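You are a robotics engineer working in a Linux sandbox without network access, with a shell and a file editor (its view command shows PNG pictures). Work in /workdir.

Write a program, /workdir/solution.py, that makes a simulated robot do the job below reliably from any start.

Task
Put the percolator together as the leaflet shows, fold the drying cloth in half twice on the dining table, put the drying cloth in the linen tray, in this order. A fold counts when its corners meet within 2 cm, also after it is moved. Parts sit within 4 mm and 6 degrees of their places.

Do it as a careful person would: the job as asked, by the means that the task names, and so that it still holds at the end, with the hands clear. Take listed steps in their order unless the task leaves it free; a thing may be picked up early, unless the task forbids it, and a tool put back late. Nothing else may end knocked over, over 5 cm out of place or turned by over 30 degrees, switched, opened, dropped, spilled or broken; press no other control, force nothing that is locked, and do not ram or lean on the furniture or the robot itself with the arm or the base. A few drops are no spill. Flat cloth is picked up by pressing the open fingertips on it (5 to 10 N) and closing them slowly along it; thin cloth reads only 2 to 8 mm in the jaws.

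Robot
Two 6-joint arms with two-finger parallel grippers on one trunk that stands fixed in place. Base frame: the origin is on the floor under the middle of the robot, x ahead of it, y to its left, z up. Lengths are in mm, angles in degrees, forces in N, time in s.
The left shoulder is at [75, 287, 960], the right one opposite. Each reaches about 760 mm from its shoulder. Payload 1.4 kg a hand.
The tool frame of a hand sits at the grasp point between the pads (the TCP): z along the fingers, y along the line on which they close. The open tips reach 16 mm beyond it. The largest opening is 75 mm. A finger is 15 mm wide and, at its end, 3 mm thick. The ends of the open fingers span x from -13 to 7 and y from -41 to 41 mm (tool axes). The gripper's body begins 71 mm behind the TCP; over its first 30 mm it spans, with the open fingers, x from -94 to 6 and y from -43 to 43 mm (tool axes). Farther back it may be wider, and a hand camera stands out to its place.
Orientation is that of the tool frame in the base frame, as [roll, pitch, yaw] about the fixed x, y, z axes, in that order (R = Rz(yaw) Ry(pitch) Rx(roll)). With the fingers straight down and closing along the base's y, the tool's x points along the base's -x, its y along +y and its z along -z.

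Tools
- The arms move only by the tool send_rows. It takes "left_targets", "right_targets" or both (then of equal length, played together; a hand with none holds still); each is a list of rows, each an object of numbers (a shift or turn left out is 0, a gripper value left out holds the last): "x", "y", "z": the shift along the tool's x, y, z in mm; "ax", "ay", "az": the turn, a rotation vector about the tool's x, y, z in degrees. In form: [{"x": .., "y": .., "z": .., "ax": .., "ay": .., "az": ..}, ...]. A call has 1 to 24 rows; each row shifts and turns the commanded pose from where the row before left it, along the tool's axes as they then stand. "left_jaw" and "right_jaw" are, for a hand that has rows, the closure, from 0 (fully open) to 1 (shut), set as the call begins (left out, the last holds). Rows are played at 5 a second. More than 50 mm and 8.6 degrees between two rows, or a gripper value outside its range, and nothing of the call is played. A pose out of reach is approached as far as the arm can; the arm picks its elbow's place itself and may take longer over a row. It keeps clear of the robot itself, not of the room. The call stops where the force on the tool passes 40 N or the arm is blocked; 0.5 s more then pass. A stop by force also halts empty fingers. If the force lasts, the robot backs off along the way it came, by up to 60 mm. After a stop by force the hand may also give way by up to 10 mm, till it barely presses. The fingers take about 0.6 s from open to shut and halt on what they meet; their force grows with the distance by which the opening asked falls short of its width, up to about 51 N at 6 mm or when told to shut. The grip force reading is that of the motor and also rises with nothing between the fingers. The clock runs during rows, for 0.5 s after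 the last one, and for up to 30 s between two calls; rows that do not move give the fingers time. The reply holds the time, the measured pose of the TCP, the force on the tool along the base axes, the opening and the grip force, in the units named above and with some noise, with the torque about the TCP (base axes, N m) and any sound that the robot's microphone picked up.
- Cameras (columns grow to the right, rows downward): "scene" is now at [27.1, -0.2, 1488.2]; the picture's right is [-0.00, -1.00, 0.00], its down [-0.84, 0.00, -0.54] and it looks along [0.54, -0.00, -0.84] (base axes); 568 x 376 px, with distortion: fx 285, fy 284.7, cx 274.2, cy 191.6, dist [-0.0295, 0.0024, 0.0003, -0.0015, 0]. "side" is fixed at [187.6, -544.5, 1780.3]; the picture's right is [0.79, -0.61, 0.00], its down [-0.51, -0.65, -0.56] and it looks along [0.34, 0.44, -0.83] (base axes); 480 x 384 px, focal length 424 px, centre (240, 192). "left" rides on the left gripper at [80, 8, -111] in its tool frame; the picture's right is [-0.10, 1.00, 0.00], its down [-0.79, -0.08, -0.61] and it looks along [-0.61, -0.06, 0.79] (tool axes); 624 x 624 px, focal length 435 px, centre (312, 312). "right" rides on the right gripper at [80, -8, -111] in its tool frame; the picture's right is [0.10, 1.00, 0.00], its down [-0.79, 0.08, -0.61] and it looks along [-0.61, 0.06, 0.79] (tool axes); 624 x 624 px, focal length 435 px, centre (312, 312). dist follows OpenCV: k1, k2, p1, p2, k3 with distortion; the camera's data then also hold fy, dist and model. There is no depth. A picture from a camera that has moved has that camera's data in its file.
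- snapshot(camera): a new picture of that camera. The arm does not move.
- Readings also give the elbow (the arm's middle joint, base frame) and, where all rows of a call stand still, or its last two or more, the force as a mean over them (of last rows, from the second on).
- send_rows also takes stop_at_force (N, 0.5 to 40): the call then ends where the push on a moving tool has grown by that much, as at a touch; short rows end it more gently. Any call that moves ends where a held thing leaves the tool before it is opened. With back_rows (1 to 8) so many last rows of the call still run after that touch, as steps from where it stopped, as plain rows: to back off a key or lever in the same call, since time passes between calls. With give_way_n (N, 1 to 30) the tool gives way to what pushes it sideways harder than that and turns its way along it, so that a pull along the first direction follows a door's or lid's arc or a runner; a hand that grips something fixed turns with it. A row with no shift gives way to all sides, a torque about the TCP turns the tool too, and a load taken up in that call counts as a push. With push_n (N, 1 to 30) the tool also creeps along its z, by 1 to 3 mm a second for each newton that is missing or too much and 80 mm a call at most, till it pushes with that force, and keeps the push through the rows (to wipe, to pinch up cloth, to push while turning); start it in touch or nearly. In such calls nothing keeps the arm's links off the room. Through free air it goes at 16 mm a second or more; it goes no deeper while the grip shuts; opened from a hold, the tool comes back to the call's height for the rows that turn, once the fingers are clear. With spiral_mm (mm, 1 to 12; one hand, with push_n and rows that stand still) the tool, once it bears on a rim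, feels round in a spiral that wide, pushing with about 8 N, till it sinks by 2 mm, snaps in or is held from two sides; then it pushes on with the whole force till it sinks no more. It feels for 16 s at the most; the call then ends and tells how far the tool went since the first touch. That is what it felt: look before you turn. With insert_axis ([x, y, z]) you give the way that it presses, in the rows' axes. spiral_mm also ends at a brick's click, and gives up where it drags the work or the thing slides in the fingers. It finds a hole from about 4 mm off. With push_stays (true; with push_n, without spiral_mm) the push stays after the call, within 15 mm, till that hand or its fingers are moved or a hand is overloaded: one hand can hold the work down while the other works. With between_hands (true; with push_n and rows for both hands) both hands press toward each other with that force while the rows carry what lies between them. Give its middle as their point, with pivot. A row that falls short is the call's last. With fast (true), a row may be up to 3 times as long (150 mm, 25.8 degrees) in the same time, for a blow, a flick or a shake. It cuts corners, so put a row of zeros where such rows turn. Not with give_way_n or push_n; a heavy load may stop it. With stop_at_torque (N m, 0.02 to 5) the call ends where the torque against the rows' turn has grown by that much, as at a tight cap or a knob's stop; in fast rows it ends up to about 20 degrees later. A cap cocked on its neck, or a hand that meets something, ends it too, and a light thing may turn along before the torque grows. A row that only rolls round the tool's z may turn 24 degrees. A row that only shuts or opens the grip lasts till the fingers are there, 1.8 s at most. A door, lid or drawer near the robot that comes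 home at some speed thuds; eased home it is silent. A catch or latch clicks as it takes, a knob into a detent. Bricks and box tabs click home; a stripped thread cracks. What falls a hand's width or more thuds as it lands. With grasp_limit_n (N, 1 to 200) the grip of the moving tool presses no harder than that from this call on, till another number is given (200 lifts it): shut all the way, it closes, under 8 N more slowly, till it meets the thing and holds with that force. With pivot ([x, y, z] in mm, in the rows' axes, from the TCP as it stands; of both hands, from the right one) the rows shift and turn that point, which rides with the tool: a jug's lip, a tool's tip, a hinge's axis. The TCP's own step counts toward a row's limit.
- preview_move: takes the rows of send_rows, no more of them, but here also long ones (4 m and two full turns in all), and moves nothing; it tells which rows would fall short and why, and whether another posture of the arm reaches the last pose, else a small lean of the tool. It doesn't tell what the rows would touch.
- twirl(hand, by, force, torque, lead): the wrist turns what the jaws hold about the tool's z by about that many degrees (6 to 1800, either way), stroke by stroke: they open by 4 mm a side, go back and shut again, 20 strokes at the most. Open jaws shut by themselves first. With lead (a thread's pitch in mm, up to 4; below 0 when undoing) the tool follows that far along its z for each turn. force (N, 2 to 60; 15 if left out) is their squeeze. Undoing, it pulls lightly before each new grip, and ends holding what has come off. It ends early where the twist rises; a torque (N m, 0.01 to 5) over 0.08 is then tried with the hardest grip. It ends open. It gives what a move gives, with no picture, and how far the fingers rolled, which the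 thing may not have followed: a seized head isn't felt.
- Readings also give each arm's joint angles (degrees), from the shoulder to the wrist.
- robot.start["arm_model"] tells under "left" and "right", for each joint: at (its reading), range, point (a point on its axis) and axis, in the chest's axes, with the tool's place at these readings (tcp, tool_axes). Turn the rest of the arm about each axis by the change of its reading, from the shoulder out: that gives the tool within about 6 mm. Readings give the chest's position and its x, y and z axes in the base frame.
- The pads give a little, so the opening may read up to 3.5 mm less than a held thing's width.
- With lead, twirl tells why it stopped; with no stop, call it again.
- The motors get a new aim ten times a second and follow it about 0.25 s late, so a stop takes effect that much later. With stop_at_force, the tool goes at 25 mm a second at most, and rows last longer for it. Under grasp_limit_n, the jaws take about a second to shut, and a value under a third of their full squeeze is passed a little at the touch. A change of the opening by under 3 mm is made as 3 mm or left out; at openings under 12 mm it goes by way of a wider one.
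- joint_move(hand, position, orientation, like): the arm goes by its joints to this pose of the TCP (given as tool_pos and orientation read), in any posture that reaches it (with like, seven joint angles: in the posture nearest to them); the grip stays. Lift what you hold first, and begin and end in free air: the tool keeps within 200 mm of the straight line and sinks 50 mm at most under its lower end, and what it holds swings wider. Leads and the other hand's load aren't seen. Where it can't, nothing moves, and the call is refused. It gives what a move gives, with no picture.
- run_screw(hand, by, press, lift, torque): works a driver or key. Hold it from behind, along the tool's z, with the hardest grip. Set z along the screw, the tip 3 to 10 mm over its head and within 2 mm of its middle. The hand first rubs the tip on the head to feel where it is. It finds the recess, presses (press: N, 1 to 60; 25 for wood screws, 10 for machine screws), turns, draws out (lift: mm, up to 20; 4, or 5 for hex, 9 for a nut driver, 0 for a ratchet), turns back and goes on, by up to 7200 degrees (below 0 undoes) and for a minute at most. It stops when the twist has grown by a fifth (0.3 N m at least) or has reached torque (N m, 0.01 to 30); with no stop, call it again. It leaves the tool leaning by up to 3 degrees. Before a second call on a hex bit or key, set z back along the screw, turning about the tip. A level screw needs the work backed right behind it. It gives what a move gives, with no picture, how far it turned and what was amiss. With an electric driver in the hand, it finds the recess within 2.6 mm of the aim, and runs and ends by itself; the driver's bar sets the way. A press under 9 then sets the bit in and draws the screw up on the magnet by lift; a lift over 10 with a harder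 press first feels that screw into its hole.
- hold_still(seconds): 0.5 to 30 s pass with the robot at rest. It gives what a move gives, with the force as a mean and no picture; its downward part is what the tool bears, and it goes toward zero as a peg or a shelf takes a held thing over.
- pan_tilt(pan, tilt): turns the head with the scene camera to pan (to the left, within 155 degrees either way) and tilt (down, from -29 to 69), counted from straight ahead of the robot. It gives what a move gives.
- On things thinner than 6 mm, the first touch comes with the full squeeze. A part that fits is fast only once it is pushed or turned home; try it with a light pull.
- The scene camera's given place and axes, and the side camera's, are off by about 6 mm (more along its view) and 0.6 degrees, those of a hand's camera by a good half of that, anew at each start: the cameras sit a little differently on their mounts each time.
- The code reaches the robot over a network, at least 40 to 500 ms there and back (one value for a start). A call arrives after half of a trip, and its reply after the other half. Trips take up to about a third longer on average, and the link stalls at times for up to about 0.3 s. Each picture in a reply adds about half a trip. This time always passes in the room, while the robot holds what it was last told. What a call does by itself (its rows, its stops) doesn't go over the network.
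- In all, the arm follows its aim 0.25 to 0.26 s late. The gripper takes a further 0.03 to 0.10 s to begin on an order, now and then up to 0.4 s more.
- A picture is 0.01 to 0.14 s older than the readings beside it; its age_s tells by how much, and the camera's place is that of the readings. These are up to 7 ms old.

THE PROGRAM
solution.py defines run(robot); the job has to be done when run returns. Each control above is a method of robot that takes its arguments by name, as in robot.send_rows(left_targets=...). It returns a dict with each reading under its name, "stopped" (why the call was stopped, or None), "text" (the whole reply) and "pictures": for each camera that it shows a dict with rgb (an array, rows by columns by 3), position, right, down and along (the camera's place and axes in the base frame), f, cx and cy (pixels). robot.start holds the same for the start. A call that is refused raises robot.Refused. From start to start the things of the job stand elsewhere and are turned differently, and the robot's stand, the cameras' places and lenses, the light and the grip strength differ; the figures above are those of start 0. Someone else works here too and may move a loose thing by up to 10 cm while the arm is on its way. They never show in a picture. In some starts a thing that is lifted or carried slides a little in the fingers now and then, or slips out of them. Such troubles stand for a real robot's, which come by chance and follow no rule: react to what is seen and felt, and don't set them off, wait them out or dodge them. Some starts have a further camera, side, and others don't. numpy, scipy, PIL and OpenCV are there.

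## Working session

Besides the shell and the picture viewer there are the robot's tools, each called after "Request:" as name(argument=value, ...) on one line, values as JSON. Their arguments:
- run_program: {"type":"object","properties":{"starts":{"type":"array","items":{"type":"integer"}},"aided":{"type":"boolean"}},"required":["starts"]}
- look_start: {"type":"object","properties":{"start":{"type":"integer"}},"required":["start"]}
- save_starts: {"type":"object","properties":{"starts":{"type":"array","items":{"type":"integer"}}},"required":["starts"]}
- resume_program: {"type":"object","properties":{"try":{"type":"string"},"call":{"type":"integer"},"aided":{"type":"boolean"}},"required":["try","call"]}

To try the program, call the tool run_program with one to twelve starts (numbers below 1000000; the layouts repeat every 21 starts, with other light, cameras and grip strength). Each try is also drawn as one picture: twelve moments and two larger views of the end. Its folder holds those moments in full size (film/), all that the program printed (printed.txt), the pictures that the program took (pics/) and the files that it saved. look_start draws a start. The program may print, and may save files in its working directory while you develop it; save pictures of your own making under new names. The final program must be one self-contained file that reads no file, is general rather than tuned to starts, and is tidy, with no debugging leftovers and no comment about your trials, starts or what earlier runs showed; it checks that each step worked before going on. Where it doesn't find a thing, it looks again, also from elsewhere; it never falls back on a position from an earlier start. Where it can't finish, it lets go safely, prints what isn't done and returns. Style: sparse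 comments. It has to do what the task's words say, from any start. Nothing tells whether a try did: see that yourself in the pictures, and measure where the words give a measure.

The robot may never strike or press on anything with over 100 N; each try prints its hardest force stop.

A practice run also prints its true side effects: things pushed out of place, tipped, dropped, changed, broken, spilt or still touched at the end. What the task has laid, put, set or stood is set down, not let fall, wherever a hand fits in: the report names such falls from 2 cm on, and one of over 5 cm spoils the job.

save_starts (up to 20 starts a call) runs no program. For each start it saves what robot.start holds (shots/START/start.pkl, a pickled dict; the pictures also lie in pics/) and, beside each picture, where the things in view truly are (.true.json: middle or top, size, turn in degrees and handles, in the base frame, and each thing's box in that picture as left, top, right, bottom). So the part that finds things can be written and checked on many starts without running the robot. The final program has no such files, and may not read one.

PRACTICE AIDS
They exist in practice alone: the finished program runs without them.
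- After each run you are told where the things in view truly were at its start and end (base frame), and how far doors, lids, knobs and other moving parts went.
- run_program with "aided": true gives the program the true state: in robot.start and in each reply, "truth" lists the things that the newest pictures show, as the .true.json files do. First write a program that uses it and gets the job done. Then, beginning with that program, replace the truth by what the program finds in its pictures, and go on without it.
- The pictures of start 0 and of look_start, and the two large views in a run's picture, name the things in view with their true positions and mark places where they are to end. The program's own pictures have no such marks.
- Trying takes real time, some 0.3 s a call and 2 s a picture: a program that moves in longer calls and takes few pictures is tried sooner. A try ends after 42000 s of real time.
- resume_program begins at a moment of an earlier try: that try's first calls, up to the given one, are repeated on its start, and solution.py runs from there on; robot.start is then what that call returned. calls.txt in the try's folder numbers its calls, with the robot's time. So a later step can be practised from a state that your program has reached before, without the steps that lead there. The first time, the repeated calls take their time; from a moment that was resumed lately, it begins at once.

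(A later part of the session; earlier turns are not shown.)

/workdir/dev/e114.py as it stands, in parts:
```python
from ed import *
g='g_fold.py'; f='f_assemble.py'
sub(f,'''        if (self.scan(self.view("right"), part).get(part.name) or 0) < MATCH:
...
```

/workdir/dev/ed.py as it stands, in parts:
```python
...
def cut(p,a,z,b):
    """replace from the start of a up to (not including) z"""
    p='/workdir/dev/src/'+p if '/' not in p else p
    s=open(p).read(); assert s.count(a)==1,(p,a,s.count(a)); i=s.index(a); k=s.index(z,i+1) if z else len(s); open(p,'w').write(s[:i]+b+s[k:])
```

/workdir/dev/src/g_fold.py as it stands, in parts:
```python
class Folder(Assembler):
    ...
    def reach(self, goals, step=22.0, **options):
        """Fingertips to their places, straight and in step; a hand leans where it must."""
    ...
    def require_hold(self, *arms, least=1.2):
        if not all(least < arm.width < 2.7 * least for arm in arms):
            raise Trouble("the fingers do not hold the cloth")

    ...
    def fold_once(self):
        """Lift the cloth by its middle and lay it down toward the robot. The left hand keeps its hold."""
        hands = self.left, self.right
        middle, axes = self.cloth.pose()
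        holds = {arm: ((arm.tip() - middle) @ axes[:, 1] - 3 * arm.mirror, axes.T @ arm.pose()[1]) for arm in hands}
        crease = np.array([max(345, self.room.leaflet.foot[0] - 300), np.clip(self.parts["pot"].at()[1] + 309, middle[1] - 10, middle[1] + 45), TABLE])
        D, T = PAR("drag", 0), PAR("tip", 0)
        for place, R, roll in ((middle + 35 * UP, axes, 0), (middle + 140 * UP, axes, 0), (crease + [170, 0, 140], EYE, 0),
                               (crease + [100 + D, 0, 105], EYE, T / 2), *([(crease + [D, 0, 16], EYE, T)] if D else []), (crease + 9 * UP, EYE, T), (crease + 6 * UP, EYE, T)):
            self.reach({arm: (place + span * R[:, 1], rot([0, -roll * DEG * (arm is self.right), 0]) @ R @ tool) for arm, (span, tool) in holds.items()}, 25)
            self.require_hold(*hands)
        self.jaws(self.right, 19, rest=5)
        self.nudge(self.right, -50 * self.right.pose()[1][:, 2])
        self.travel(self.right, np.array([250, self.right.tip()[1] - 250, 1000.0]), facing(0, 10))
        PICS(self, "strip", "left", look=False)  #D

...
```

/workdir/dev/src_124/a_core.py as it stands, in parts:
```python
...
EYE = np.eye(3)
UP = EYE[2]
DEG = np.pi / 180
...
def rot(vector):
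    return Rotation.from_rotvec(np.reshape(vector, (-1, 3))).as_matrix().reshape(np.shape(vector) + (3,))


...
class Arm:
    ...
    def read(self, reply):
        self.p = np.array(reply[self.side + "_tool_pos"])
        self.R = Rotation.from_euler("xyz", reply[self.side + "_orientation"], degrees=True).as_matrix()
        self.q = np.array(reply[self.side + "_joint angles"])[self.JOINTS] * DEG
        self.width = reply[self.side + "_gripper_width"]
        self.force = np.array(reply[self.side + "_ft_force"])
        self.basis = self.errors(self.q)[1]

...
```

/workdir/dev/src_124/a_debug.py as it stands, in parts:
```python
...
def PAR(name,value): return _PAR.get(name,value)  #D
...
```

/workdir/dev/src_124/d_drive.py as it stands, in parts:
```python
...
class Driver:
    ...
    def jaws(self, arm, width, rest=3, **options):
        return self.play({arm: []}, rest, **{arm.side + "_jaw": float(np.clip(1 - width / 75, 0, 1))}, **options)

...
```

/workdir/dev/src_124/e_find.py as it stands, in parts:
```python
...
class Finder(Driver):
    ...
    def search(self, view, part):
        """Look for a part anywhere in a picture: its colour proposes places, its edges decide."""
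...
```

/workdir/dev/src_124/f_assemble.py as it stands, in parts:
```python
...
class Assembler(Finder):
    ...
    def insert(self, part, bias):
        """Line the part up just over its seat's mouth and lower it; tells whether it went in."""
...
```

```bash
cd /workdir && python3 - <<'EOF'
import sys; sys.path.insert(0,'dev')
from ed import *
cut('g_fold.py','        D, T = PAR("drag", 0)','        self.jaws(self.right, 19, rest=5)',
'''        way = [(middle + 35 * UP, axes, 0), (middle + 140 * UP, axes, 0), (crease + [170, 0, 140], EYE, 0), (crease + [125, 0, 105], EYE, 15),
               (crease + [25, 0, 16], EYE, 30), (crease + 9 * UP, EYE, 30), (crease + 6 * UP, EYE, 30)]
        for place, R, roll in way:
            rolls = {self.left: EYE, self.right: rot([0, -roll * DEG, 0])}
            self.reach({arm: (place + span * R[:, 1], rolls[arm] @ R @ tool) for arm, (span, tool) in holds.items()}, 25)
            self.require_hold(*hands)
''')
EOF
grep -n "PAR" dev/src/*.py | grep -v '#D'; grep -n "KEEP" runs/125_start173/log.txt; awk '/KEEP knob/{f=1} f{print} /KEEP assembled/{exit}' runs/125_start173/log.txt | cut -c1-190
```

```text
75:KEEP stem call 21
128:KEEP spring call 55
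179:KEEP cup call 87
199:KEEP cup call 100
258:KEEP plate call 135
297:KEEP lid call 160
338:KEEP knob call 186
351:KEEP knob call 191
557:KEEP assembled call 316
564:KEEP flat call 318
620:KEEP turned call 357
647:KEEP folded call 379
692:KEEP scooped call 411
KEEP knob call 186
plan 30.0 1.95 5.0
   t 256.6 r [ 433.  -217.3  939. ] [-0.2  0.2 -3.9] [ 0.1 -0.6 -0.5] 50.2
route 0 0 3.7 [20. 20.]
   t 258.9 r [ 612.8 -133.6  819.4] [ 0.9 -0.9  3.9] [-0.1 -0.2  0.6] 50.2
DOUBT knob 0.0
    candidate knob [ 658. -184.] 0.58 0.92
found knob right [ 647.61 -183.2   749.99]
  v189 right knob:1.00
TROUBLE the knob is not where it was
   t 260.6 r [ 612.8 -133.5  819.7] [ 0.9 -0.9  3.8] [0.4 0.4 0.7] 50.2
SHORT right hand out of reach, approached as far as the arm can: row 6 (row 6: the arm can't take that pose from this posture; short by 15.0 mm and 0.0 degrees)
   t 262.4 r [ 611.  -129.9  880.8] [0. 0. 0.] [-0.6 -1.   0.7] 50.2
KEEP knob call 191
route 0 0 43.7 [20. 20.]
   t 264.3 r [ 560.  -200.6  932.9] [ 0.8  0.2 -2.2] [ 0.2 -0.2  0.7] 50.2
    candidate knob [ 646. -184.] 0.81 0.97
found knob right [ 649.75 -182.85  750.  ]
  v193 right knob:1.00
plan 35.0 1.48 6.25
   t 266.4 r [ 559.8 -200.3  933.2] [ 0.8  0.2 -2.3] [ 1.3 -0.6 -0.4] 50.2
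route 0 0 5.1 [20. 20.]
   t 268.4 r [ 639.8 -189.1  818.7] [-2.6 -1.5  3.7] [0.2 0.4 1.4] 50.2
  v196 right knob:0.93
   t 270.2 r [ 639.9 -189.9  793.1] [-1.8 -0.5  4.1] [0.2 0.1 0.4] 50.2
  v198 right knob:0.94
   t 271.9 r [ 641.3 -189.6  775.5] [-2.2 -1.2  2.5] [-3.9 -0.5  0.5] 50.2
  v200 right knob:0.56
   t 273.2 r [ 646.2 -186.3  772.3] [-0.9 -1.2  2.4] [-1.4  0.7  0.3] 50.2
   t 274.3 r [ 645.5 -185.9  772. ] [-0.2 -0.4  1.7] [0.2 0.3 0. ] 50.2
   t 275.4 r [ 645.2 -186.8  771.8] [ 0.2 -0.5  0.7] [-0.1 -0.5 -0.1] 50.2
   t 276.4 r [ 644.3 -185.9  773.4] [-0.3  0.3  1.5] [ 3.4  1.1 -0.8] 50.2
miss [0.06 0.95 0.62]
   t 279.5 r [ 644.3 -186.5  773.3] [-0.3 -0.3  1.5] [0.3 0.3 0.4] 28.6
width 28.6 26.0
   t 280.9 r [ 640.6 -186.8  794.9] [-4.1 -0.5 -6.7] [0.6 0.8 0.3] 28.6
  v207 right knob:0.61
   off [209.54  35.  ] 22.29 tilt [1.02 0.31] F 0.3 hand [10.84  0.16  1.27] [0.01 0.45]
route 10 0 0.5 [17.64 20.  ]
   t 285.4 r [ 429.4 -219.3  946.8] [-0.9 -1.2 -1.5] [ 0.6 -0.2  0.1] 28.6
  v209 right lid:0.91 pot:0.91 knob:0.63
   off [-0.77 -1.81] 174.59 tilt [-1.53  0.09] F 0.1 hand [9.23 0.07 2.27] [ 0.13 -1.46]
try 0 0
   t 287.9 r [ 429.7 -215.9  933.9] [-1.3  0.6  2.5] [ 0.5 -0.3  0.3] 28.6
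SLID [10.84  0.16  1.27  0.    0.01] [ 7.45  0.05  2.96 -0.   -0.01]
  v211 right lid:0.83 pot:0.98 knob:0.78
   off [-2.33  2.03] 163.9 tilt [0.13 0.27] F 0.3 hand [7.45 0.05 2.96] [-0.06 -0.67]
   t 290.4 r [ 431.8 -217.2  924.9] [-1.7  0.8  0.9] [ 0.4 -0.6  0.4] 28.6
  v213 right lid:0.84 pot:0.84 knob:0.83
   off [-0.86  0.96] 154.49 tilt [0.65 0.59] F 0.4 hand [7.32 0.04 3.01] [-0.23 -0.29]
   t 292.9 r [ 433.1 -219.3  926.3] [-0.9 -0.3  0.6] [0.4 0.5 0.2] 28.6
  v215 right lid:0.84 pot:0.97 knob:0.87
   off [ 0.61 -1.69] 155.78 tilt [0.51 0.14] F 0.2 hand [7.23 0.08 3.03] [-0.2  -0.18]
   t 295.5 r [ 432.2 -218.9  926.3] [-1.4 -0.9  0.4] [-0.9 -0.1 -0.2] 28.6
  v217 right lid:0.84 pot:1.00 knob:0.86
   off [-0.61 -0.91] 155.97 tilt [0.77 0.13] F -0.2 hand [7.09 0.08 3.07] [-0.24 -0.06]
   t 298.0 r [ 432.8 -217.2  927. ] [-1.4  0.1  1. ] [-0.1  0.1  0.6] 28.6
  v219 right lid:0.84 pot:1.00 knob:0.87
   off [0.05 1.31] 156.7 tilt [0.65 0.07] F 0.6 hand [7.08 0.05 3.08] [-0.26 -0.08]
   t 300.5 r [ 433.5 -217.8  927.6] [-0.5  0.4  2. ] [-0.9  0.7 -0.4] 28.6
  v221 right lid:0.84 pot:0.98 knob:0.86
   off [0.64 0.76] 157.21 tilt [0.53 0.09] F -0.4 hand [7.04 0.05 3.11] [-0.26 -0.12]
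   t 303.2 r [ 434.4 -217.8  919.8] [0.6 0.1 4.9] [-0.8  0.6  2.1] 28.4
  v223 right lid:0.83 pot:1.00 knob:0.78
   off [2.88 0.43] 149.36 tilt [-0.64 -0.12] F 2.1 hand [7.52 0.03 2.92] [-0.29 -0.94]
   t 305.1 r [ 437.2 -216.9  919.3] [ 3.4  1.2 10.6] [-1.9  0.2  5.7] 28.2
  v225 right lid:0.83 pot:0.83 knob:0.79
   off [3.21 0.53] 148.58 tilt [-1.72 -0.14] F 5.7 hand [7.45 0.1  2.93] [-0.48 -1.07]
   t 307.0 r [ 440.8 -216.7  919. ] [ 7.3  1.6 16.1] [-2.   0.   6.5] 28.4
  v227 right lid:0.53 pot:0.53 knob:0.80
   off [3.74 0.48] 148.46 tilt [-3.14 -0.25] F 6.5 hand [7.37 0.06 3.02] [-0.75 -1.18]
   t 309.1 r [ 430.2 -218.3  922.1] [-3.5 -0.  -3.8] [-0.6  0.6 -1.1] 28.4
  v229 right lid:0.47 pot:0.73 knob:0.76
   off [-5.19 -1.37] 152.21 tilt [0.33 0.6 ] F -1.1 hand [7.33 0.13 3.03] [-0.93 -0.66]
try 0 0
   t 311.7 r [ 435.  -218.1  931.8] [-4.3 -1.2 -1.6] [ 0.2 -0.2 -0.3] 28.4
SLID [ 7.45  0.05  2.96 -0.   -0.01] [ 7.48  0.13  2.95  0.   -0.  ]
  v231 right lid:0.35 pot:0.97 knob:0.59
   off [0.67 0.04] 161.44 tilt [ 1.08 -0.37] F -0.3 hand [7.48 0.13 2.95] [ 0.19 -0.26]
   t 314.3 r [ 436.5 -216.4  929.2] [-1.6  0.2  0.6] [-0.2  0.1  1.9] 28.6
  v233 right lid:0.52 pot:0.83 knob:0.74
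   off [1.61 2.69] 158.43 tilt [-1.11  0.04] F 1.9 hand [7.77 0.05 2.87] [-0.18 -0.58]
   t 316.8 r [ 437.3 -219.8  929.4] [ 0.  -0.1  3.5] [ 0.3 -0.5  0.3] 28.6
  v235 right lid:0.49 pot:1.00 knob:0.67
   off [ 2.71 -0.08] 159.07 tilt [-0.81 -0.1 ] F 0.3 hand [8.11 0.05 2.77] [ 0.03 -1.02]
   t 319.1 r [ 435.1 -218.9  929. ] [0.8 0.5 6. ] [-1.  -0.8  2.2] 28.6
  v237 right lid:0.48 pot:0.99 knob:0.63
   off [ 2.56 -0.46] 158.63 tilt [-0.69  0.03] F 2.2 hand [8.12 0.05 2.76] [-0.08 -1.09]
   t 321.6 r [ 437.1 -220.1  929.6] [ 5.2 -0.8  8.8] [-0.3 -1.   3.9] 28.6
  v239 right lid:0.51 pot:0.99 knob:0.75
   off [ 1.65 -1.15] 159.1 tilt [-0.79  0.01] F 3.9 hand [7.56 0.04 2.93] [ 0.15 -0.44]
   t 324.0 r [ 438.5 -219.2  929.4] [ 8.3 -1.3 11.4] [0.1 0.6 4.7] 28.6
  v241 right lid:0.59 pot:0.97 knob:0.88
   off [ 1.32 -2.16] 159.05 tilt [-1.18  0.01] F 4.7 hand [6.98 0.03 3.18] [ 0.25 -0.07]
   t 326.7 r [ 446.9 -219.8  929.3] [16.8 -1.5 23.2] [-0.8 -0.5  7.9] 28.6
  v243 right lid:0.30 pot:0.61 knob:0.76
   off [12.87 -2.46] 159.63 tilt [-3.47  0.15] F 7.9 hand [7.11 0.14 3.02] [-0.05  0.41]
   t 328.5 r [ 437.6 -218.9  929.5] [ 6.9 -0.4  6.8] [-0.8  0.7  2.5] 28.6
  v245 right lid:0.50 pot:0.98 knob:0.86
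   off [ 2.86 -1.02] 158.99 tilt [-1.   -0.29] F 2.5 hand [ 6.92 -0.02  3.21] [ 0.28 -0.05]
try 1 0
   t 330.9 r [ 428.8 -216.5  925.5] [0.2 0.  3.6] [-0.6 -0.3  2.4] 28.6
SLID [ 7.48  0.13  2.95  0.   -0.  ] [ 8.46  0.12  2.64  0.   -0.02]
  v247 right lid:0.51 pot:0.95 knob:0.74
   off [-5.15  1.2 ] 154.09 tilt [1.09 0.07] F 2.4 hand [8.46 0.12 2.64] [ 0.11 -0.92]
   t 333.5 r [ 432.4 -216.8  924.2] [-1.4  0.5  0.8] [-0.9 -0.6 -0.5] 28.6
  v249 right lid:0.53 pot:0.98 knob:0.45
   off [-1.83  0.56] 153.58 tilt [0.58 0.  ] F -0.5 hand [8.46 0.12 2.64] [ 0.11 -0.92]
   t 336.0 r [ 436.  -216.9  929.6] [-0.2  0.4  3.1] [ 0.7 -0.1  1.7] 28.6
  v251 right lid:0.50 pot:0.97 knob:0.38
   off [ 1.85 -0.45] 158.65 tilt [ 0.33 -0.04] F 1.7 hand [8.46 0.12 2.64] [ 0.11 -0.92]
   t 338.6 r [ 438.7 -216.7  930.1] [3.8 0.2 5.8] [-0.6 -0.2  1.4] 28.6
  v253 right lid:0.56 pot:0.97 cup:0.56 knob:0.41
   off [2.14 0.3 ] 158.99 tilt [-0.49 -0.13] F 1.4 hand [8.46 0.12 2.64] [ 0.11 -0.92]
   t 341.2 r [ 440.1 -217.5  929.6] [6.2 0.1 8.2] [-0.1 -0.1  3.6] 28.6
  v255 right lid:0.54 pot:0.97 cup:0.84 knob:0.43
   off [2.47 0.11] 158.98 tilt [-1.22 -0.24] F 3.6 hand [8.46 0.12 2.64] [ 0.11 -0.92]
   t 343.8 r [ 438.1 -216.5  929.6] [ 5.4  0.9 10.9] [-0.8  0.6  4.3] 28.6
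  v257 right lid:0.61 pot:0.94 knob:0.41
   off [ 3.56 -0.08] 158.07 tilt [-0.27 -0.01] F 4.3 hand [8.46 0.12 2.64] [ 0.11 -0.92]
   t 346.5 r [ 446.6 -216.6  928.8] [14.2  1.1 21.7] [-2.5 -0.7  5.8] 28.6
  v259 right lid:0.29 pot:0.62 knob:0.69
   off [14.15  0.81] 159.68 tilt [-1.92  0.25] F 5.8 hand [7.79 0.22 2.77] [-0.4   0.16]
   t 348.3 r [ 439.5 -217.1  931.1] [6.5 0.5 6.4] [-0.3 -1.   1.7] 28.6
  v261 right lid:0.46 pot:1.00 knob:0.42
   off [6.86 0.38] 159.59 tilt [-0.53 -0.21] F 1.7 hand [8.46 0.12 2.64] [ 0.11 -0.92]
try -1 0
   t 350.8 r [ 425.8 -217.6  925.9] [0.8 0.6 2.9] [ 0.8 -0.6  2. ] 28.6
  v263 right lid:0.47 pot:0.99 knob:0.75
   off [-7.04 -0.37] 155.14 tilt [1.84 0.62] F 2.0 hand [7.89 0.12 2.82] [-0.33 -0.19]
   t 353.2 r [ 430.6 -217.3  925.5] [0.  0.9 1.3] [0.5 0.7 0.9] 28.6
SLID [ 8.46  0.12  2.64  0.   -0.02] [ 9.44  0.35  2.22 -0.   -0.03]
  v265 right lid:0.46 pot:0.98 knob:0.54
   off [0.11 1.61] 154.06 tilt [-1.03 -0.34] F 0.9 hand [9.44 0.35 2.22] [-0.02 -1.7 ]
   t 355.8 r [ 429.4 -219.8  927.1] [-0.8 -0.3  1.1] [ 0.  -0.1 -0.4] 28.6
SLID [ 9.44  0.35  2.22 -0.   -0.03] [ 7.77  0.15  2.87 -0.01 -0.01]
  v267 right lid:0.54 pot:0.99 knob:0.53
   off [-5.99 -2.38] 156.6 tilt [1.16 0.75] F -0.4 hand [7.77 0.15 2.87] [-0.62 -0.35]
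   t 358.3 r [ 434.3 -217.5  928.3] [-0.8 -0.1  2.7] [-0.7  0.5  1.8] 28.6
  v269 right lid:0.54 pot:0.94 knob:0.46
   off [-0.43 -0.73] 157.57 tilt [0.15 0.2 ] F 1.8 hand [7.77 0.15 2.87] [-0.62 -0.35]
   t 360.9 r [ 432.7 -217.3  925.2] [-2.2 -0.1  1.2] [ 0.2 -0.6 -0.1] 28.6
  v271 right lid:0.56 pot:0.99 knob:0.48
   off [-2.38  0.05] 154.36 tilt [0.44 0.17] F -0.1 hand [7.77 0.15 2.87] [-0.62 -0.35]
   t 363.4 r [ 435.1 -217.3  927.5] [-1.4  0.   2. ] [ 0.4 -0.4  1.2] 28.6
  v273 right lid:0.60 pot:0.97 knob:0.45
   off [-0.36 -0.04] 157.07 tilt [0.28 0.2 ] F 1.2 hand [7.77 0.15 2.87] [-0.62 -0.35]
   t 366.2 r [ 437.1 -217.1  922.5] [0.6 0.2 7.1] [-1.6 -0.2  3.2] 28.4
SLID [ 7.77  0.15  2.87 -0.01 -0.01] [10.55  0.45  1.74  0.01 -0.07]
  v275 right lid:0.50 pot:0.98 knob:0.51
   off [7.14 1.96] 150.98 tilt [-3.62 -1.95] F 3.2 hand [10.55  0.45  1.74] [ 0.74 -3.85]
   t 368.1 r [ 432.9 -218.2  924. ] [-3.8 -0.4 -3.7] [-0.9  0.3 -0.3] 28.6
  v277 right lid:0.46 pot:0.98 knob:0.47
   off [3.09 1.82] 152.24 tilt [-2.24 -1.84] F -0.3 hand [10.55  0.45  1.74] [ 0.74 -3.85]
try 0 1
   t 370.8 r [ 433.9 -217.4  936.2] [-0.5  0.3  1.2] [ 0.5  0.  -0.3] 28.6
  v279 right lid:0.48 pot:0.98 knob:0.42
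   off [4.07 1.54] 164.06 tilt [-0.66 -0.11] F -0.3 hand [10.55  0.45  1.74] [ 0.74 -3.85]
   t 373.3 r [ 429.7 -218.5  926.7] [-0.7  0.1 -0.3] [ 0.5 -0.3  1.6] 28.6
SLID [10.55  0.45  1.74  0.01 -0.07] [ 8.08  0.14  2.78 -0.01 -0.01]
  v281 right lid:0.53 pot:0.99 knob:0.76
   off [-5.86 -0.88] 155.32 tilt [2.31 2.06] F 1.6 hand [8.08 0.14 2.78] [-0.67 -0.73]
   t 375.9 r [ 433.1 -217.4  926.8] [-1.8  0.5 -0.6] [ 0.3 -0.1  0.2] 28.6
  v283 right lid:0.49 pot:0.99 knob:0.45
   off [-0.86  1.01] 156.52 tilt [0.19 0.01] F 0.2 hand [8.08 0.14 2.78] [-0.67 -0.73]
   t 378.4 r [ 434.5 -217.9  928.5] [-1.1  0.3  1.2] [-0.5  0.1  0.1] 28.6
  v285 right lid:0.49 pot:0.98 knob:0.43
   off [1.51 0.86] 157.96 tilt [-0.01 -0.04] F 0.1 hand [8.08 0.14 2.78] [-0.67 -0.73]
   t 380.9 r [ 432.5 -217.9  924.9] [-1.5  0.5 -0.6] [ 0.6  0.7 -0.8] 28.6
SLID [ 8.08  0.14  2.78 -0.01 -0.01] [ 9.58  0.43  2.16  0.   -0.03]
  v287 right lid:0.53 pot:0.98 knob:0.55
   off [-0.69  1.46] 153.19 tilt [-0.65 -0.93] F -0.8 hand [9.58 0.43 2.16] [ 0.01 -1.81]
   t 383.4 r [ 433.5 -218.1  929. ] [-1.2  0.7  0.7] [ 0.  -1.5  1.3] 28.6
  v289 right lid:0.48 pot:0.98 knob:0.40
   off [1.43 0.52] 157.66 tilt [-0.42 -0.23] F 1.3 hand [9.58 0.43 2.16] [ 0.01 -1.81]
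   t 386.1 r [ 433.7 -217.8  920.7] [-1.1  1.5  3.2] [0.5 0.4 1.4] 28.4
SLID [ 9.58  0.43  2.16  0.   -0.03] [ 7.9   0.06  2.82 -0.   -0.01]
  v291 right lid:0.50 pot:0.96 knob:0.67
   off [-2.11  2.05] 149.55 tilt [ 0.49 -0.18] F 1.4 hand [7.9  0.06 2.82] [-0.06 -0.67]
   t 388.1 r [ 436.8 -217.3  920.2] [2.2 1.5 9.5] [-0.2 -0.1  3.2] 28.4
  v293 right lid:0.60 pot:0.96 knob:0.62
   off [-0.56  0.43] 149.64 tilt [-0.7  -0.05] F 3.2 hand [7.68 0.28 2.82] [-0.21 -0.72]
   t 390.0 r [ 441.5 -217.6  919.9] [ 7.1  1.3 15.5] [-1.4 -0.9  6.3] 28.4
  v295 right lid:0.34 pot:0.98 knob:0.69
   off [6.46 0.48] 149.84 tilt [-2.11  0.27] F 6.3 hand [7.8  0.16 2.95] [-0.64 -0.59]
   t 391.9 r [ 433.4 -218.5  924.8] [-1.3  0.  -1.3] [-1.4 -0.2 -1.9] 28.6
SLID [ 7.9   0.06  2.82 -0.   -0.01] [10.52  0.75  1.77  0.01 -0.07]
  v297 right lid:0.54 pot:1.00 knob:0.56
   off [4.5  1.49] 153.25 tilt [-2.2  -1.02] F -1.9 hand [10.52  0.75  1.77] [ 0.37 -3.73]
try 0 -1
   t 394.5 r [ 429.7 -220.7  934.3] [-1.6 -0.2  2.2] [-1.2 -0.1  0.4] 28.6
  v299 right lid:0.71 pot:0.97 knob:0.40
   off [-0.72 -2.13] 161.1 tilt [-0.13  0.03] F 0.4 hand [10.52  0.75  1.77] [ 0.37 -3.73]
   t 397.1 r [ 430.6 -219.9  927.1] [-1.8 -0.5  0.8] [ 0.7  1.2 -0.2] 28.6
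SLID [10.52  0.75  1.77  0.01 -0.07] [ 7.94  0.15  2.85 -0.01 -0.01]
  v301 right lid:0.68 pot:0.94 knob:0.70
   off [-3.73 -3.07] 155.87 tilt [2.91 1.95] F -0.2 hand [7.94 0.15 2.85] [-0.74 -0.56]
   t 399.6 r [ 432.9 -217.7  925.1] [-1.9 -0.1 -1.5] [0.3 0.3 1. ] 28.6
  v303 right lid:0.64 pot:0.98 knob:0.41
   off [-0.54  0.07] 154.09 tilt [0.53 0.28] F 1.0 hand [7.94 0.15 2.85] [-0.74 -0.56]
   t 402.1 r [ 433.9 -218.4  928.9] [-1.5 -0.1  0.4] [0.4 1.2 0.2] 28.6
  v305 right lid:0.70 pot:0.87 knob:0.40
   off [ 1.17 -0.63] 157.5 tilt [0.53 0.23] F 0.2 hand [7.94 0.15 2.85] [-0.74 -0.56]
   t 404.6 r [ 433.4 -218.1  926.4] [-0.9  0.1 -0.3] [ 0.4 -0.2  0.7] 28.6
  v307 right lid:0.63 pot:0.97 knob:0.42
   off [ 0.31 -0.86] 155.96 tilt [0.49 0.24] F 0.7 hand [7.94 0.15 2.85] [-0.74 -0.56]
   t 407.0 r [ 433.6 -218.3  919.2] [-0.6  0.2  1.6] [-0.5  0.3 -0.2] 28.4
  v309 right lid:0.64 pot:0.94 knob:0.70
   off [0.53 0.26] 148.4 tilt [ 0.64 -0.14] F -0.2 hand [7.66 0.18 2.91] [-0.54 -0.31]
   t 408.9 r [ 435.1 -217.3  918.4] [1.  0.6 6.3] [-1.1  0.4  4.3] 28.4
  v311 right lid:0.59 pot:0.84 knob:0.73
   off [0.97 0.58] 147.83 tilt [-0.17 -0.14] F 4.3 hand [7.65 0.2  2.9 ] [-0.7  -0.64]
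   t 410.8 r [ 439.3 -217.4  918.7] [ 5.5  0.8 11.3] [-1.1 -0.5  4.7] 28.4
  v313 right lid:0.51 pot:0.51 knob:0.75
   off [3.11 0.7 ] 148.28 tilt [-1.84 -0.18] F 4.7 hand [7.76 0.22 2.88] [-0.94 -0.94]
   t 413.2 r [ 436.5 -218.   914. ] [2.4 0.2 6.5] [-1.3 -0.2 -0.1] 36.4
   t 414.7 r [ 433.3 -218.6  944.2] [-1.1 -0.3 -3. ] [-0.4 -0.2 -0.3] 36.4
  v316 right lid:0.66 pot:0.95 knob:0.70
SEATED knob [  2.55   0.9  145.39] [0.0, 0.0, 147.0] tilt 5
KEEP assembled call 316
```

```bash
cd /workdir && cat dev/src/y_run.py dev/src/e_find.py; cat dev/x36.py dev/x39.py dev/x40.py
```

```text
class Job(Folder):
    """The whole job, step by step."""

    def build(self):
        self.survey()
        if PAR("fake", 0): self.parts["lid"].put([0, 0, 108], 1, self.parts["pot"]); self.parts["knob"].put([0, 0, 37.4], 1, self.parts["lid"]); return  #D
        self.assemble()
        KEEP(self, "assembled")  #D

    def withdraw(self):
        """Set down what the hands hold and take them clear."""
        if self.right.load:
            self.recover(self.right.load)
        self.release_cloth()
        for arm in self.arms.values():
            self.park(arm)


def run(robot):
    NOTE(robot.start); _LOG[2] = 0; NEXTPAR(robot)  #D
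    job = Job(robot)
    steps = [(job.build, "put the percolator together"), (job.fold, "fold the cloth twice"), (job.stow, "put the cloth in the tray")]
    try:
        while steps:
            steps[0][0]()
            steps.pop(0)
        print("Done.")
    except SystemExit: return  #D
    except (Trouble, robot.Refused) as trouble:
        LOG("GAVE UP", trouble)  #D
        print(f"Stopped: {trouble}. Not done: {'; '.join(words for _, words in steps)}.")
    try:
        job.withdraw()
    except (Trouble, robot.Refused) as trouble:
        print(f"The hands could not be parked: {trouble}.")


BY_SIZE = ("pot", "lid", "cup", "plate", "stem", "knob", "spring")
SPOTS = grid(np.arange(190, 860, 4), np.arange(-660, 240, 4), [TABLE]).reshape(-1, 3)


class Finder(Driver):
    """Finds the things on the table, and finds them again when they have been moved."""

    def __init__(self, robot):
        super().__init__(robot)
        self.scene, self.pot_votes, self.first_places = None, np.zeros(36), []

    def survey(self):
        for arm in self.arms.values():
            self.park(arm)
            self.calibrate(arm)
        self.overview()
        for name in BY_SIZE:
            if not self.parts[name].sure:
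                self.locate(self.parts[name])
        self.first_places = [part.at() for part in self.parts.values()]
        track(self.scene, self.loose(), self.covers(self.scene))
        self.find_furniture(self.scene)

    def overview(self):
        self.park(self.right)
        self.scene = self.view("scene")
        self.find_furniture(self.scene)
        for part in self.loose():
            if not part.sure:
                self.search(self.scene, part)
        self.vote_on_pot(self.scene)
        SHOW(self, self.scene, self.loose(), {})  #D

    def loose(self):
        return [self.parts[name] for name in BY_SIZE if not self.parts[name].carrier]

    def stack(self):
        return [self.parts[name] for name in BY_SIZE if self.parts[name].seated or name == "pot"]

    def find_furniture(self, view):
        """Find the leaflet and the tray; tells whether the tray was seen."""
        darkness = -np.clip(view.tints()[..., 2], -1.2, 0.3)
        foot, yaw, score = self.sweep(view, darkness, Leaflet.marks(), (480, 820), (-300, 400), range(-20, 21, 10), 0.1)
        LOG("leaflet", foot, yaw, score)  #D
        if score > 0.7:
            self.room.leaflet = Leaflet(foot, yaw)
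        return self.find_tray(view)

    def find_tray(self, view):
        tints, tray = view.tints(), self.room.tray
        warmth = np.clip(-tints[..., 0] - tints[..., 1], -0.05, 0.5)
        place, yaw, score = self.sweep(view, warmth, tray.marks(), (280, 740), (100, 760), range(-90, 90, 10), 0.05)
        LOG("tray", place, yaw, score, place - tray.pose()[0])  #D
        if score > 0.45:
            tray.put(place, yaw, 8)
            match = track(view, [tray], [])
            LOG("tray fit", match, self.belief["tray"], TRUE("tray"))  #D
        return score > 0.45

    def tray_has_moved(self):
        """Follow the tray if its edges are gone from their place and clearly show nearby."""
        view, tray, before = self.view("scene"), self.room.tray, self.belief.save()
        place, old = tray.at(0, 0, 0), track(view, [tray], [], lock=False)["tray"] or 0
        LOG("tray stays", old)  #D
        if old < 0.3 and self.find_tray(view) and 20 < norm(tray.at(0, 0, 0) - place) < 120:
            if (track(view, [tray], [])["tray"] or 0) > 0.55:
                return True
        self.belief.restore(before)
        return False

    @staticmethod
    def sweep(view, tone, marks, xs, ys, yaws, floor):
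        """The place and yaw at which the marks fit best, coarsely and then finely."""
        xs, ys = np.arange(*xs, 12), np.arange(*ys, 12)
        for blur in (2.0, 1.5):
            tries, smooth = grid(xs, ys, [TABLE]).reshape(-1, 3), cv2.GaussianBlur(tone, (0, 0), blur)
            scores = np.array([view.match(smooth, marks, tries, yaw, floor) for yaw in yaws])
            k, i = np.unravel_index(scores.argmax(), scores.shape)
            place, yaw = tries[i], yaws[k]
            xs, ys, yaws = place[0] + np.arange(-15, 16, 3), place[1] + np.arange(-15, 16, 3), yaw + np.arange(-8, 9, 2)
        return place, yaw, scores.max()

    @staticmethod
    def colour_fits(view, part, places, rests=((0, 0),)):
        tone = view.likeness(part.name) - view.likeness("table")
        return [view.match(tone, part.shape.marks(*rest), places, heading(places - view.pose()[0]), 0.8) for rest in rests]

    def follow(self, view, parts):
        """Fit these parts to a picture. Once the lid hides the pot, it speaks for it."""
        lid = self.parts["lid"]
        covered = lid.seated and lid.carrier in parts
        matches = track(view, [lid] * covered + [part for part in parts if not (covered and part is lid)], self.covers(view))
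        if covered and (matches["lid"] or 0) > (matches["pot"] or 0):
            matches["pot"] = matches["lid"]
        return matches

    def proposals(self, view, part):
        """Where a picture shows a part's colour: the score, the place and the rest for each, the best first."""
        eye, pixels = view.pose()[0], view.project(SPOTS + part.shape.height / 4 * UP)
        glow = cv2.dilate(view.likeness(part.name) * view.free(), None, iterations=4)
        coloured = view.shows(pixels) & (sample(glow, pixels.reshape(2, -1, 2)).ravel() > 0.4)
        places, behind = SPOTS[coloured], view.cast(pixels[coloured])
        others = [cover for cover in self.covers(view) if cover not in (self.stack() if part.name == "pot" else [part])]
        for other in others:
            free = ~other.hides(behind, eye)
            if other in self.room.standing():
                free &= norm((places - other.at())[:, :2]) > other.shape.radius + part.shape.radius * (not part.upset) - 8
            elif other is self.room.leaflet:
                free &= other.distance(places) > -4
            places, behind = places[free], behind[free]
        rests, found = part.rests() if len(places) else {}, []
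        for rest, scores in zip(rests, self.colour_fits(view, part, places, rests)):
            for _ in range(2 if rest[0] else 4):
                place, score = places[scores.argmax()], scores.max()
                if score > (0.5 - 0.1 * bool(rest[0]) if view.arm else 0.3):
                    scores[norm(places - place) < part.shape.radius + 12] = 0
                    found.append((score, place, rest))
        return sorted(found, key=lambda proposal: -proposal[0])

    def search(self, view, part):
        """Look for a part anywhere in a picture: its colour proposes places, its edges decide."""
        eye, before, best = view.pose()[0], (self.belief.save(), dict(vars(part))), (0, None)
        for score, place, (tilt, turn) in self.proposals(view, part):
            if tilt:
                part.lay(place, heading(place - eye) + turn, tilt, 40)
            else:
                part.put(place, 40)
            middle = part.at(part.shape.height / 2)
            sight = view.motion(middle[None])[0] @ (part.twist() - view.twist()) / (2 + part.shape.height / (8 if tilt else 40))
            self.belief.update(self.belief.save(), sight * norm(middle - eye) / view.f, np.zeros(2))
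            match = self.follow(view, [part])[part.name] or 0
            if tilt and match > MATCH:
                part.loosen(3)
                match = self.follow(view, [part])[part.name] or 0
            merit = match + score
            if part.upset:
                edges = len(Outline(view, part, self.covers(view)).points)
                merit += (match - 0.4) * (2 + edges / 20) - 0.4 * part.rests()[tilt, turn]
            if match > PAR("show", 0.55) or not tilt: LOG("    candidate", part.name, place[:2], score, match, *([tilt, turn, merit, part.pose()[1][:, 2]] if part.upset else []))  #D
            if match > 0.62 and merit > best[0] and (not tilt or self.in_plain_sight(view, part)):
                best = merit, (self.belief.save(), dict(vars(part)))
            self.belief.restore(before[0])
        belief, state = best[1] or before
        self.belief.restore(belief)
        vars(part).update(state)
        if best[0]:
            part.loosen(1)
            part.sure = bool(view.arm)
            LOG("found", part.name, view.name, part.at(), *(["AXIS", part.pose()[1][:, 2], TRUE(part.name)] if part.upset else []))  #D
            if part.name == "pot":
                self.pot_votes *= 0
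        return bool(best[0])

    def vote_on_pot(self, view):
        """Which way spout and handle stand out, from all pictures so far."""
        pot, eye = self.parts["pot"], view.pose()[0]
        if pot.known:
            wings = polyline([(66, 0, 45), (76, 0, 62), (76, 0, 92)], 6)
            points = np.vstack([wings, wings * [-1, 1, 1]]) @ rot(np.outer(np.arange(36) * 5 * DEG, UP)).swapaxes(-1, -2) + pot.at()
            pixels = view.project(points)
            counted = view.shows(pixels) & (sample(view.free(), pixels) > 0.9)
            for part in self.room.standing():
                counted[counted] = ~part.hides(view.cast(pixels[counted]), eye)
            tone = cv2.dilate(np.maximum(view.likeness("pot"), view.tints()[..., 2] < -1.2), None)
            self.pot_votes += ((sample(tone, pixels) - 0.4) * counted).sum(1)
            self.room.pot_yaw = 5.0 * self.pot_votes.argmax()

    def scan(self, view, wanted=None):
        """Fit all loose parts to a hand's picture, and search it for those that are not where they were."""
        parts = [part for part in self.loose() if part.sure]
        for part in parts:
            part.loosen(0.4)
        matches = self.follow(view, parts)
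        for part in self.loose():
            match = matches.get(part.name)
            if match is not None and match < MATCH and self.in_plain_sight(view, part):
                LOG("DOUBT", part.name, match)  #D
                part.sure = False
            if (not part.sure or part is wanted and (match or 0) < MATCH) and self.search(view, part):
                matches[part.name] = 1.0
        for part in self.loose():
            if part.known and not part.sure and part.name not in matches:
                before, match = self.belief.save(), self.follow(view, [part])[part.name] or 0
                part.sure = match > 0.75 and self.colour_fits(view, part, part.at()[None])[0][0] > 0.2
                if part.sure:
                    matches[part.name] = match
                else:
                    self.belief.restore(before)
        SHOW(self, view, self.loose(), matches)  #D
        if (matches.get("pot") or 0) > MATCH:
            self.vote_on_pot(view)
        return matches

    def in_plain_sight(self, view, part):
        points, eye = part.shape.marks()[0][:48] @ part.pose()[1].T + part.at(), view.pose()[0]
        rays = points + np.multiply.outer(np.arange(0, 150, 4), unit(eye - points))
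        seen = view.shows(view.project(points)) & (self.room.wings(rays).min(0) > 2)
        for cover in self.covers(view):
            if cover is not part:
                seen[seen] = ~cover.hides(points[seen], eye)
        return seen.mean() > 0.7

    def lookout(self, arm, target, swing=0.0, height=185.0):
        """A picture from where this hand's camera has a clear view of the target."""
        swings, pitches = grid(np.arange(-60, 61, 15), np.arange(-14, 56, 8)).reshape(-1, 2).T
        R = facing(heading(target - arm.base) + swings, pitches)
        p = target + height * R[..., 2] / R[:, 2:, 2]
        q, miss = arm.solve(p, R)
        cost = (np.abs(swings - swing) + np.abs(pitches - 10) + 1000 * (miss > 1)
                + 10 * np.maximum(35 - self.room.clearance(arm, q), 0))
        rim = target + 12 * level(np.arange(0, 360, 90)) + 4 * UP
        for part in self.room.standing():
            if norm((part.at() - target)[:2]) > 25:
                cost += [150 * part.hides(rim, eye).mean() for eye in p + R @ arm.mount[0]]
        self.travel(arm, p[cost.argmin()], R[cost.argmin()])
        return self.view(arm.side)

    def hunt(self, part):
        """Spots to look at for a part, and from which side: where it was, where its colour shows, all round the pot."""
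        pot, seen = self.parts["pot"], []
        for fresh in (False, True):
            if fresh:
                self.overview()
            for swing in (0, 45, -45) if part.known else ():
                yield part.spot(), swing
            part.known = part is pot and part.known
        for score, place, _ in self.proposals(self.scene, part):
            if score > 0.4 and len(seen) < 3 and all(norm(place - other) > 70 for other in seen):
                seen.append(place)
                yield place, 0
        part.upset = True
        middle = pot.at() if pot.known else self.right.base * [0, 1, 0] + [450, 0, TABLE]
        for yaw, swing in ((0, 45), (-40, -45), (40, 45), (-100, 0), (180, 0), (110, 0)):
            yield middle + 150 * level(yaw), swing
        for place in seen:
            yield place, -30

    def locate(self, part):
        """Make sure of where a part stands, looking from more and more places."""
        part.sure = False
        for spot, swing in self.hunt(part):
            self.scan(self.lookout(self.right, spot, swing), part)
            if part.sure:
                return
        raise Trouble(f"the {part.name} was not found")


def checkpoint(robot,cls):
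    import glob,re
    for f in sorted(glob.glob('/workdir/runs/*/k*.pkl'))[::-1]:
        if int(f.split('/')[3][:3])<95: break
        try: j=AGAIN(cls,robot,f)
        except Exception: continue
        if max(norm(a.p-robot.start[a.side+'_tool_pos']) for a in j.arms.values())<0.6:
            LOG('FROM',f); NEXTPAR(robot,re.search(r'start(\d+)',f)[1]); return j,f.split('_')[-1][:-4]
    raise Exception('no checkpoint')
def run(robot):
    j,name=checkpoint(robot,Job)
    try:
        if name in STEPS: j.assemble()
        if name in STEPS or name in('assembled','flat'): j.fold()
        if name=='turned': Job.turn=lambda s:None; j.fold_again()
        if name=='scooped': j.carry()
        else: j.stow()
    except Trouble as e: print('GAVE UP',e); LOG('GAVE UP',e)


def checkpoint(robot,cls):
    import glob,re
    for f in sorted(glob.glob('/workdir/runs/*/k*.pkl'))[::-1]:
        if int(f.split('/')[3][:3])<95: break
        try: j=AGAIN(cls,robot,f)
        except Exception: continue
        if max(norm(a.p-robot.start[a.side+'_tool_pos']) for a in j.arms.values())<0.6:
            LOG('FROM',f); NEXTPAR(robot,re.search(r'start(\d+)',f)[1]); return j,f.split('_')[-1][:-4]
    raise Exception('no checkpoint')
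def run(robot):
    global STEPS
    j,name=checkpoint(robot,Job)
    try:
        p=j.parts[name]
        for _ in range(8):
            if not p.seated:
                KEEP(j,name)
                try: j.mount(p)
                except Trouble as e: LOG('TROUBLE',e); j.recover(p)
        LOG('SEATED' if p.seated else 'GAVE UP',name,TRUE(name,'pot'))
    except Trouble as e: print('GAVE UP',e); LOG('GAVE UP',e)


def run(robot):
    NOTE(robot.start); _LOG[2] = 0; NEXTPAR(robot)
    job = Job(robot)
    try: job.build()
    except Trouble as e: print('GAVE UP',e); LOG('GAVE UP',e)
```

```bash
cd /workdir && cat > dev/q29.py <<'EOF'
import sys,glob,re
for pat in sys.argv[1:]:
  for d in sorted(glob.glob(f'/workdir/runs/{pat}_*')):
    L=open(d+'/log.txt').read().split('\n')
    ks=[i for i,l in enumerate(L) if l.startswith('KEEP knob')]
    if not ks: continue
    seg=L[ks[-1]:]
    e=[i for i,l in enumerate(seg) if l.startswith('SEATED')]
    if not e: continue
    seg=seg[:e[0]+1]
    t=[i for i,l in enumerate(seg) if l.startswith('try')]
    if not t: continue
    hs=[re.search(r'off \[.*?\] (\S+) tilt.*F (\S+)',l).groups() for l in seg[t[-1]:] if l.startswith('   off')]
    print(d[-12:],[l for l in seg if l.startswith('plan')][0][5:9],len(t),' '.join(f'{float(h):.1f}({f})' for h,f in hs if float(h)<153),'|',seg[-1].split(']',1)[1])
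EOF
python3 dev/q29.py 119 124 125; cat dev/src/d_drive.py
```

```text
119_start148 10.0 1 145.7(0.0) 144.5(0.2) |  [1.0, 0.0, 145.0] tilt 0
119_start149 10.0 1 146.4(-0.5) 144.9(2.3) |  [1.0, 0.0, 145.0] tilt 0
119_start150 10.0 1 147.2(0.3) 146.0(2.3) 145.9(4.2) |  [1.0, 0.0, 145.0] tilt 0
119_start151 30.0 1 148.5(0.8) 147.1(3.3) 145.5(3.2) |  [2.0, 0.0, 145.0] tilt 0
119_start152 30.0 1 148.6(-0.3) 144.4(1.2) |  [0.0, 0.0, 145.0] tilt 0
119_start153 15.0 1 147.9(0.0) 144.2(1.8) |  [1.0, 1.0, 145.0] tilt 0
119_start155 10.0 1 145.8(0.0) 145.7(3.1) |  [1.0, 0.0, 145.0] tilt 0
119_start156 10.0 1 147.2(0.8) 144.6(1.3) |  [2.0, -1.0, 145.0] tilt 0
119_start157 5.0  1 147.2(0.4) 145.5(2.0) |  [2.0, 0.0, 145.0] tilt 0
124_start158 10.0 1 147.3(-0.5) 144.7(2.3) |  [2.0, 0.0, 145.0] tilt 0
124_start159 10.0 1 147.8(0.8) 145.1(2.3) |  [1.0, 0.0, 145.0] tilt 0
124_start160 10.0 1 147.3(-0.4) 144.3(2.6) |  [3.0, 0.0, 145.0] tilt 0
124_start161 10.0 1 145.7(0.4) |  [2.0, 0.0, 145.0] tilt 0
124_start162 10.0 1 146.4(-0.4) 145.7(2.8) |  [2.0, -1.0, 145.0] tilt 0
124_start163 10.0 1 152.5(1.9) 152.8(-0.2) 152.5(-1.0) 146.4(-0.3) 144.2(-0.9) |  [2.0, 0.0, 145.0] tilt 0
124_start164 10.0 1 145.1(0.4) |  [1.0, 0.0, 145.0] tilt 0
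124_start165 10.0 1 153.0(1.1) 149.0(0.4) 145.0(2.2) |  [2.0, 0.0, 145.0] tilt 0
124_start166 15.0 1 152.5(0.6) 148.8(0.2) 145.6(1.9) |  [1.0, 1.0, 145.0] tilt 0
124_start167 10.0 1 144.6(-0.2) |  [1.0, 0.0, 145.0] tilt 0
124_start168 15.0 1 145.7(0.9) 144.7(0.8) |  [3.0, 0.0, 145.0] tilt 0
124_start169 10.0 1 145.7(-0.1) 144.1(1.2) |  [1.0, -1.0, 145.0] tilt 0
125_start170 10.0 1 146.6(0.3) 144.9(2.0) |  [1.0, 1.0, 145.0] tilt 0
125_start171 10.0 2 146.8(0.2) 145.4(0.1) |  [1.0, 0.0, 145.0] tilt 0
125_start172 30.0 1 148.2(1.3) 147.8(5.6) 147.9(6.7) |  [2.0, -1.0, 145.0] tilt 0
125_start173 35.0 6 148.4(-0.2) 147.8(4.3) 148.3(4.7) |  [0.0, 0.0, 147.0] tilt 5
125_start174 15.0 1 149.9(0.9) 146.1(2.4) 144.1(3.4) |  [2.0, 0.0, 145.0] tilt 0
125_start176 10.0 1 145.4(0.8) |  [1.0, 0.0, 145.0] tilt 0
125_start177 10.0 1 146.7(0.7) 144.5(1.1) |  [3.0, 0.0, 145.0] tilt 0
125_start178 10.0 1 151.9(0.2) 152.8(0.1) 145.9(0.8) 145.7(1.7) 145.5(5.5) |  [2.0, 0.0, 145.0] tilt 0
125_start179 10.0 1 147.2(-0.5) 144.8(2.3) |  [2.0, 0.0, 145.0] tilt 0
125_start181 10.0 1 152.3(-0.3) 147.6(-0.5) 144.9(1.4) |  [3.0, -1.0, 145.0] tilt 0
125_start183 10.0 1 144.7(0.8) |  [2.0, -1.0, 145.0] tilt 0


def between(start, goal, step, turn=7.5, count=1):
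    """Poses along the straight way to the goal, at most a step and a turn apart."""
    swing = rotvec(goal[1] @ start[1].T)
    count = max(count, int(max(norm(goal[0] - start[0]) / step, norm(swing) / DEG / turn)) + 1)
    return [(start[0] + (goal[0] - start[0]) * k / count, rot(swing * k / count) @ start[1]) for k in range(1, count + 1)]


class Driver:
    """Moves the arms in true coordinates and takes the pictures."""

    def __init__(self, robot):
        self.robot, self.belief = robot, Belief()
        self.room = Room(self.belief)
        self.room.arms = self.arms = {side: Arm(side, robot.start, self.belief) for side in ("left", "right")}
        self.left, self.right, self.parts = self.arms["left"], self.arms["right"], self.room.parts
        self.cloth = Cloth("cloth", self.belief)
        self.fingers = {side: Fingers(arm) for side, arm in self.arms.items()}

    def take(self, reply, moved=()):
        cut_short = reply["stopped"] or "short" in reply["text"]
        for arm in self.arms.values():
            arm.read(reply)
            if cut_short and arm in moved:
                arm.aim = arm.p, arm.R
        self.reply = reply; _LOG[2] += 1  #D
        if "short" in reply["text"]: LOG("SHORT", " | ".join(l for l in reply["text"].splitlines() if "short" in l)[:600])  #D
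        if reply["stopped"]: LOG("STOP", reply["stopped"])  #D
        LOG("   t", reply["time"], *[(a.side[0], a.pose()[0].round(1), (a.p - a.aim[0]).round(1), a.force, a.width) for a in moved], level=2)  #D
        return reply["stopped"]

    def play(self, paths, rest=1, **options):
        """Send the arms through these poses, given as the readings count; says why they stopped, if they did."""
        count, rows = max(map(len, paths.values())) + rest, {}
        for arm, path in paths.items():
            path = [arm.aim] + list(path)
            path += path[-1:] * (count + 1 - len(path))
            rows[arm] = [(dict(zip(("x", "y", "z", "ax", "ay", "az"),
                                   map(float, np.r_[(b[0] - a[0]) @ a[1], rotvec(a[1].T @ b[1]) / DEG]))), b)
                         for a, b in zip(path, path[1:])]
        for k in range(0, count, 24):
            for arm in rows:
                arm.aim = rows[arm][k:k + 24][-1][1]
            targets = {arm.side + "_targets": [row for row, _ in rows[arm][k:k + 24]] for arm in rows}
            stopped = self.take(self.robot.send_rows(**targets, **options), rows)
            if stopped:
                return stopped
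        return None

    def glide(self, arm, p, R, step=30.0, **options):
        """Straight to a true pose."""
        return self.play({arm: between(arm.aim, arm.reading_for(p, R), step)}, **options)

    def nudge(self, arm, shift, turn=np.zeros(3), step=20.0, via=(), **options):
        """Shift the commanded pose, by way of points given from the end."""
        end, R, path = arm.aim[0] + shift, rot(turn) @ arm.aim[1], [arm.aim]
        for offset in [*via, 0]:
            path += between(path[-1], (end + offset, R), step)
        return self.play({arm: path[1:]}, **options)

    def settle(self, arm, p, R, within=1.0, tries=4, **options):
        for _ in range(tries):
            now_p, now_R = arm.pose()
            turn = rotvec(R @ now_R.T)
            if norm(p - now_p) < within and norm(turn) < within * DEG or self.nudge(arm, p - now_p, turn, **options):
                return

    def travel(self, arm, p, R, lever=200.0):
        """To a true pose by a clear way."""
        qs = self.room.route(arm, arm.solve(p, R, lever)[0])
        poses, path, step = list(zip(*arm.chain(qs)[:2])), [arm.aim], 32 if arm.load else 45
        for pose, after in zip(poses, poses[1:] + [None]):
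            if after is None or len(between(path[-1], after, step)) > 1:
                path += between(path[-1], pose, step + 3, 8.3)
        stopped = self.play({arm: path[1:]}, rest=2)
        if stopped:
            raise Trouble(f"the {arm.side} arm was stopped on its way: {stopped}")
        if norm(arm.aim[0] - arm.p) > 7 or norm(rotvec(arm.aim[1] @ arm.R.T)) > 2.5 * DEG:
            LOG("RESYNC", arm.aim[0] - arm.p, rotvec(arm.aim[1] @ arm.R.T) / DEG)  #D
            arm.aim = arm.p, arm.R

    def park(self, arm):
        p = np.array([190, -520 * arm.mirror, 1020.0])
        if norm(arm.pose()[0] - p) > 30:
            self.travel(arm, p, facing(-55 * arm.mirror, 5))

    def jaws(self, arm, width, rest=3, **options):
        return self.play({arm: []}, rest, **{arm.side + "_jaw": float(np.clip(1 - width / 75, 0, 1))}, **options)

    def view(self, camera):
        reply = self.robot.snapshot(camera=camera)
        NOTE(reply); STATE(self, camera, reply["pictures"][camera])  #D
        return View(reply["pictures"][camera], camera, self.belief, self.arms.get(camera))

    def covers(self, view):
        things = [part for part in self.parts.values() if part.known] + [self.room.leaflet, self.fingers.get(view.name)]
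        return [thing for thing in things if thing]

    def calibrate(self, arm):
        """Find how the hand's camera sits, from its own fingers."""
        for width in (75, 24, 48):
            self.jaws(arm, width, rest=5)
            view = self.view(arm.side)
            match = track(view, [self.fingers[arm.side]], [])
            LOG("calibrate", arm.side, match, self.belief[arm.side + " mount"])  #D
```

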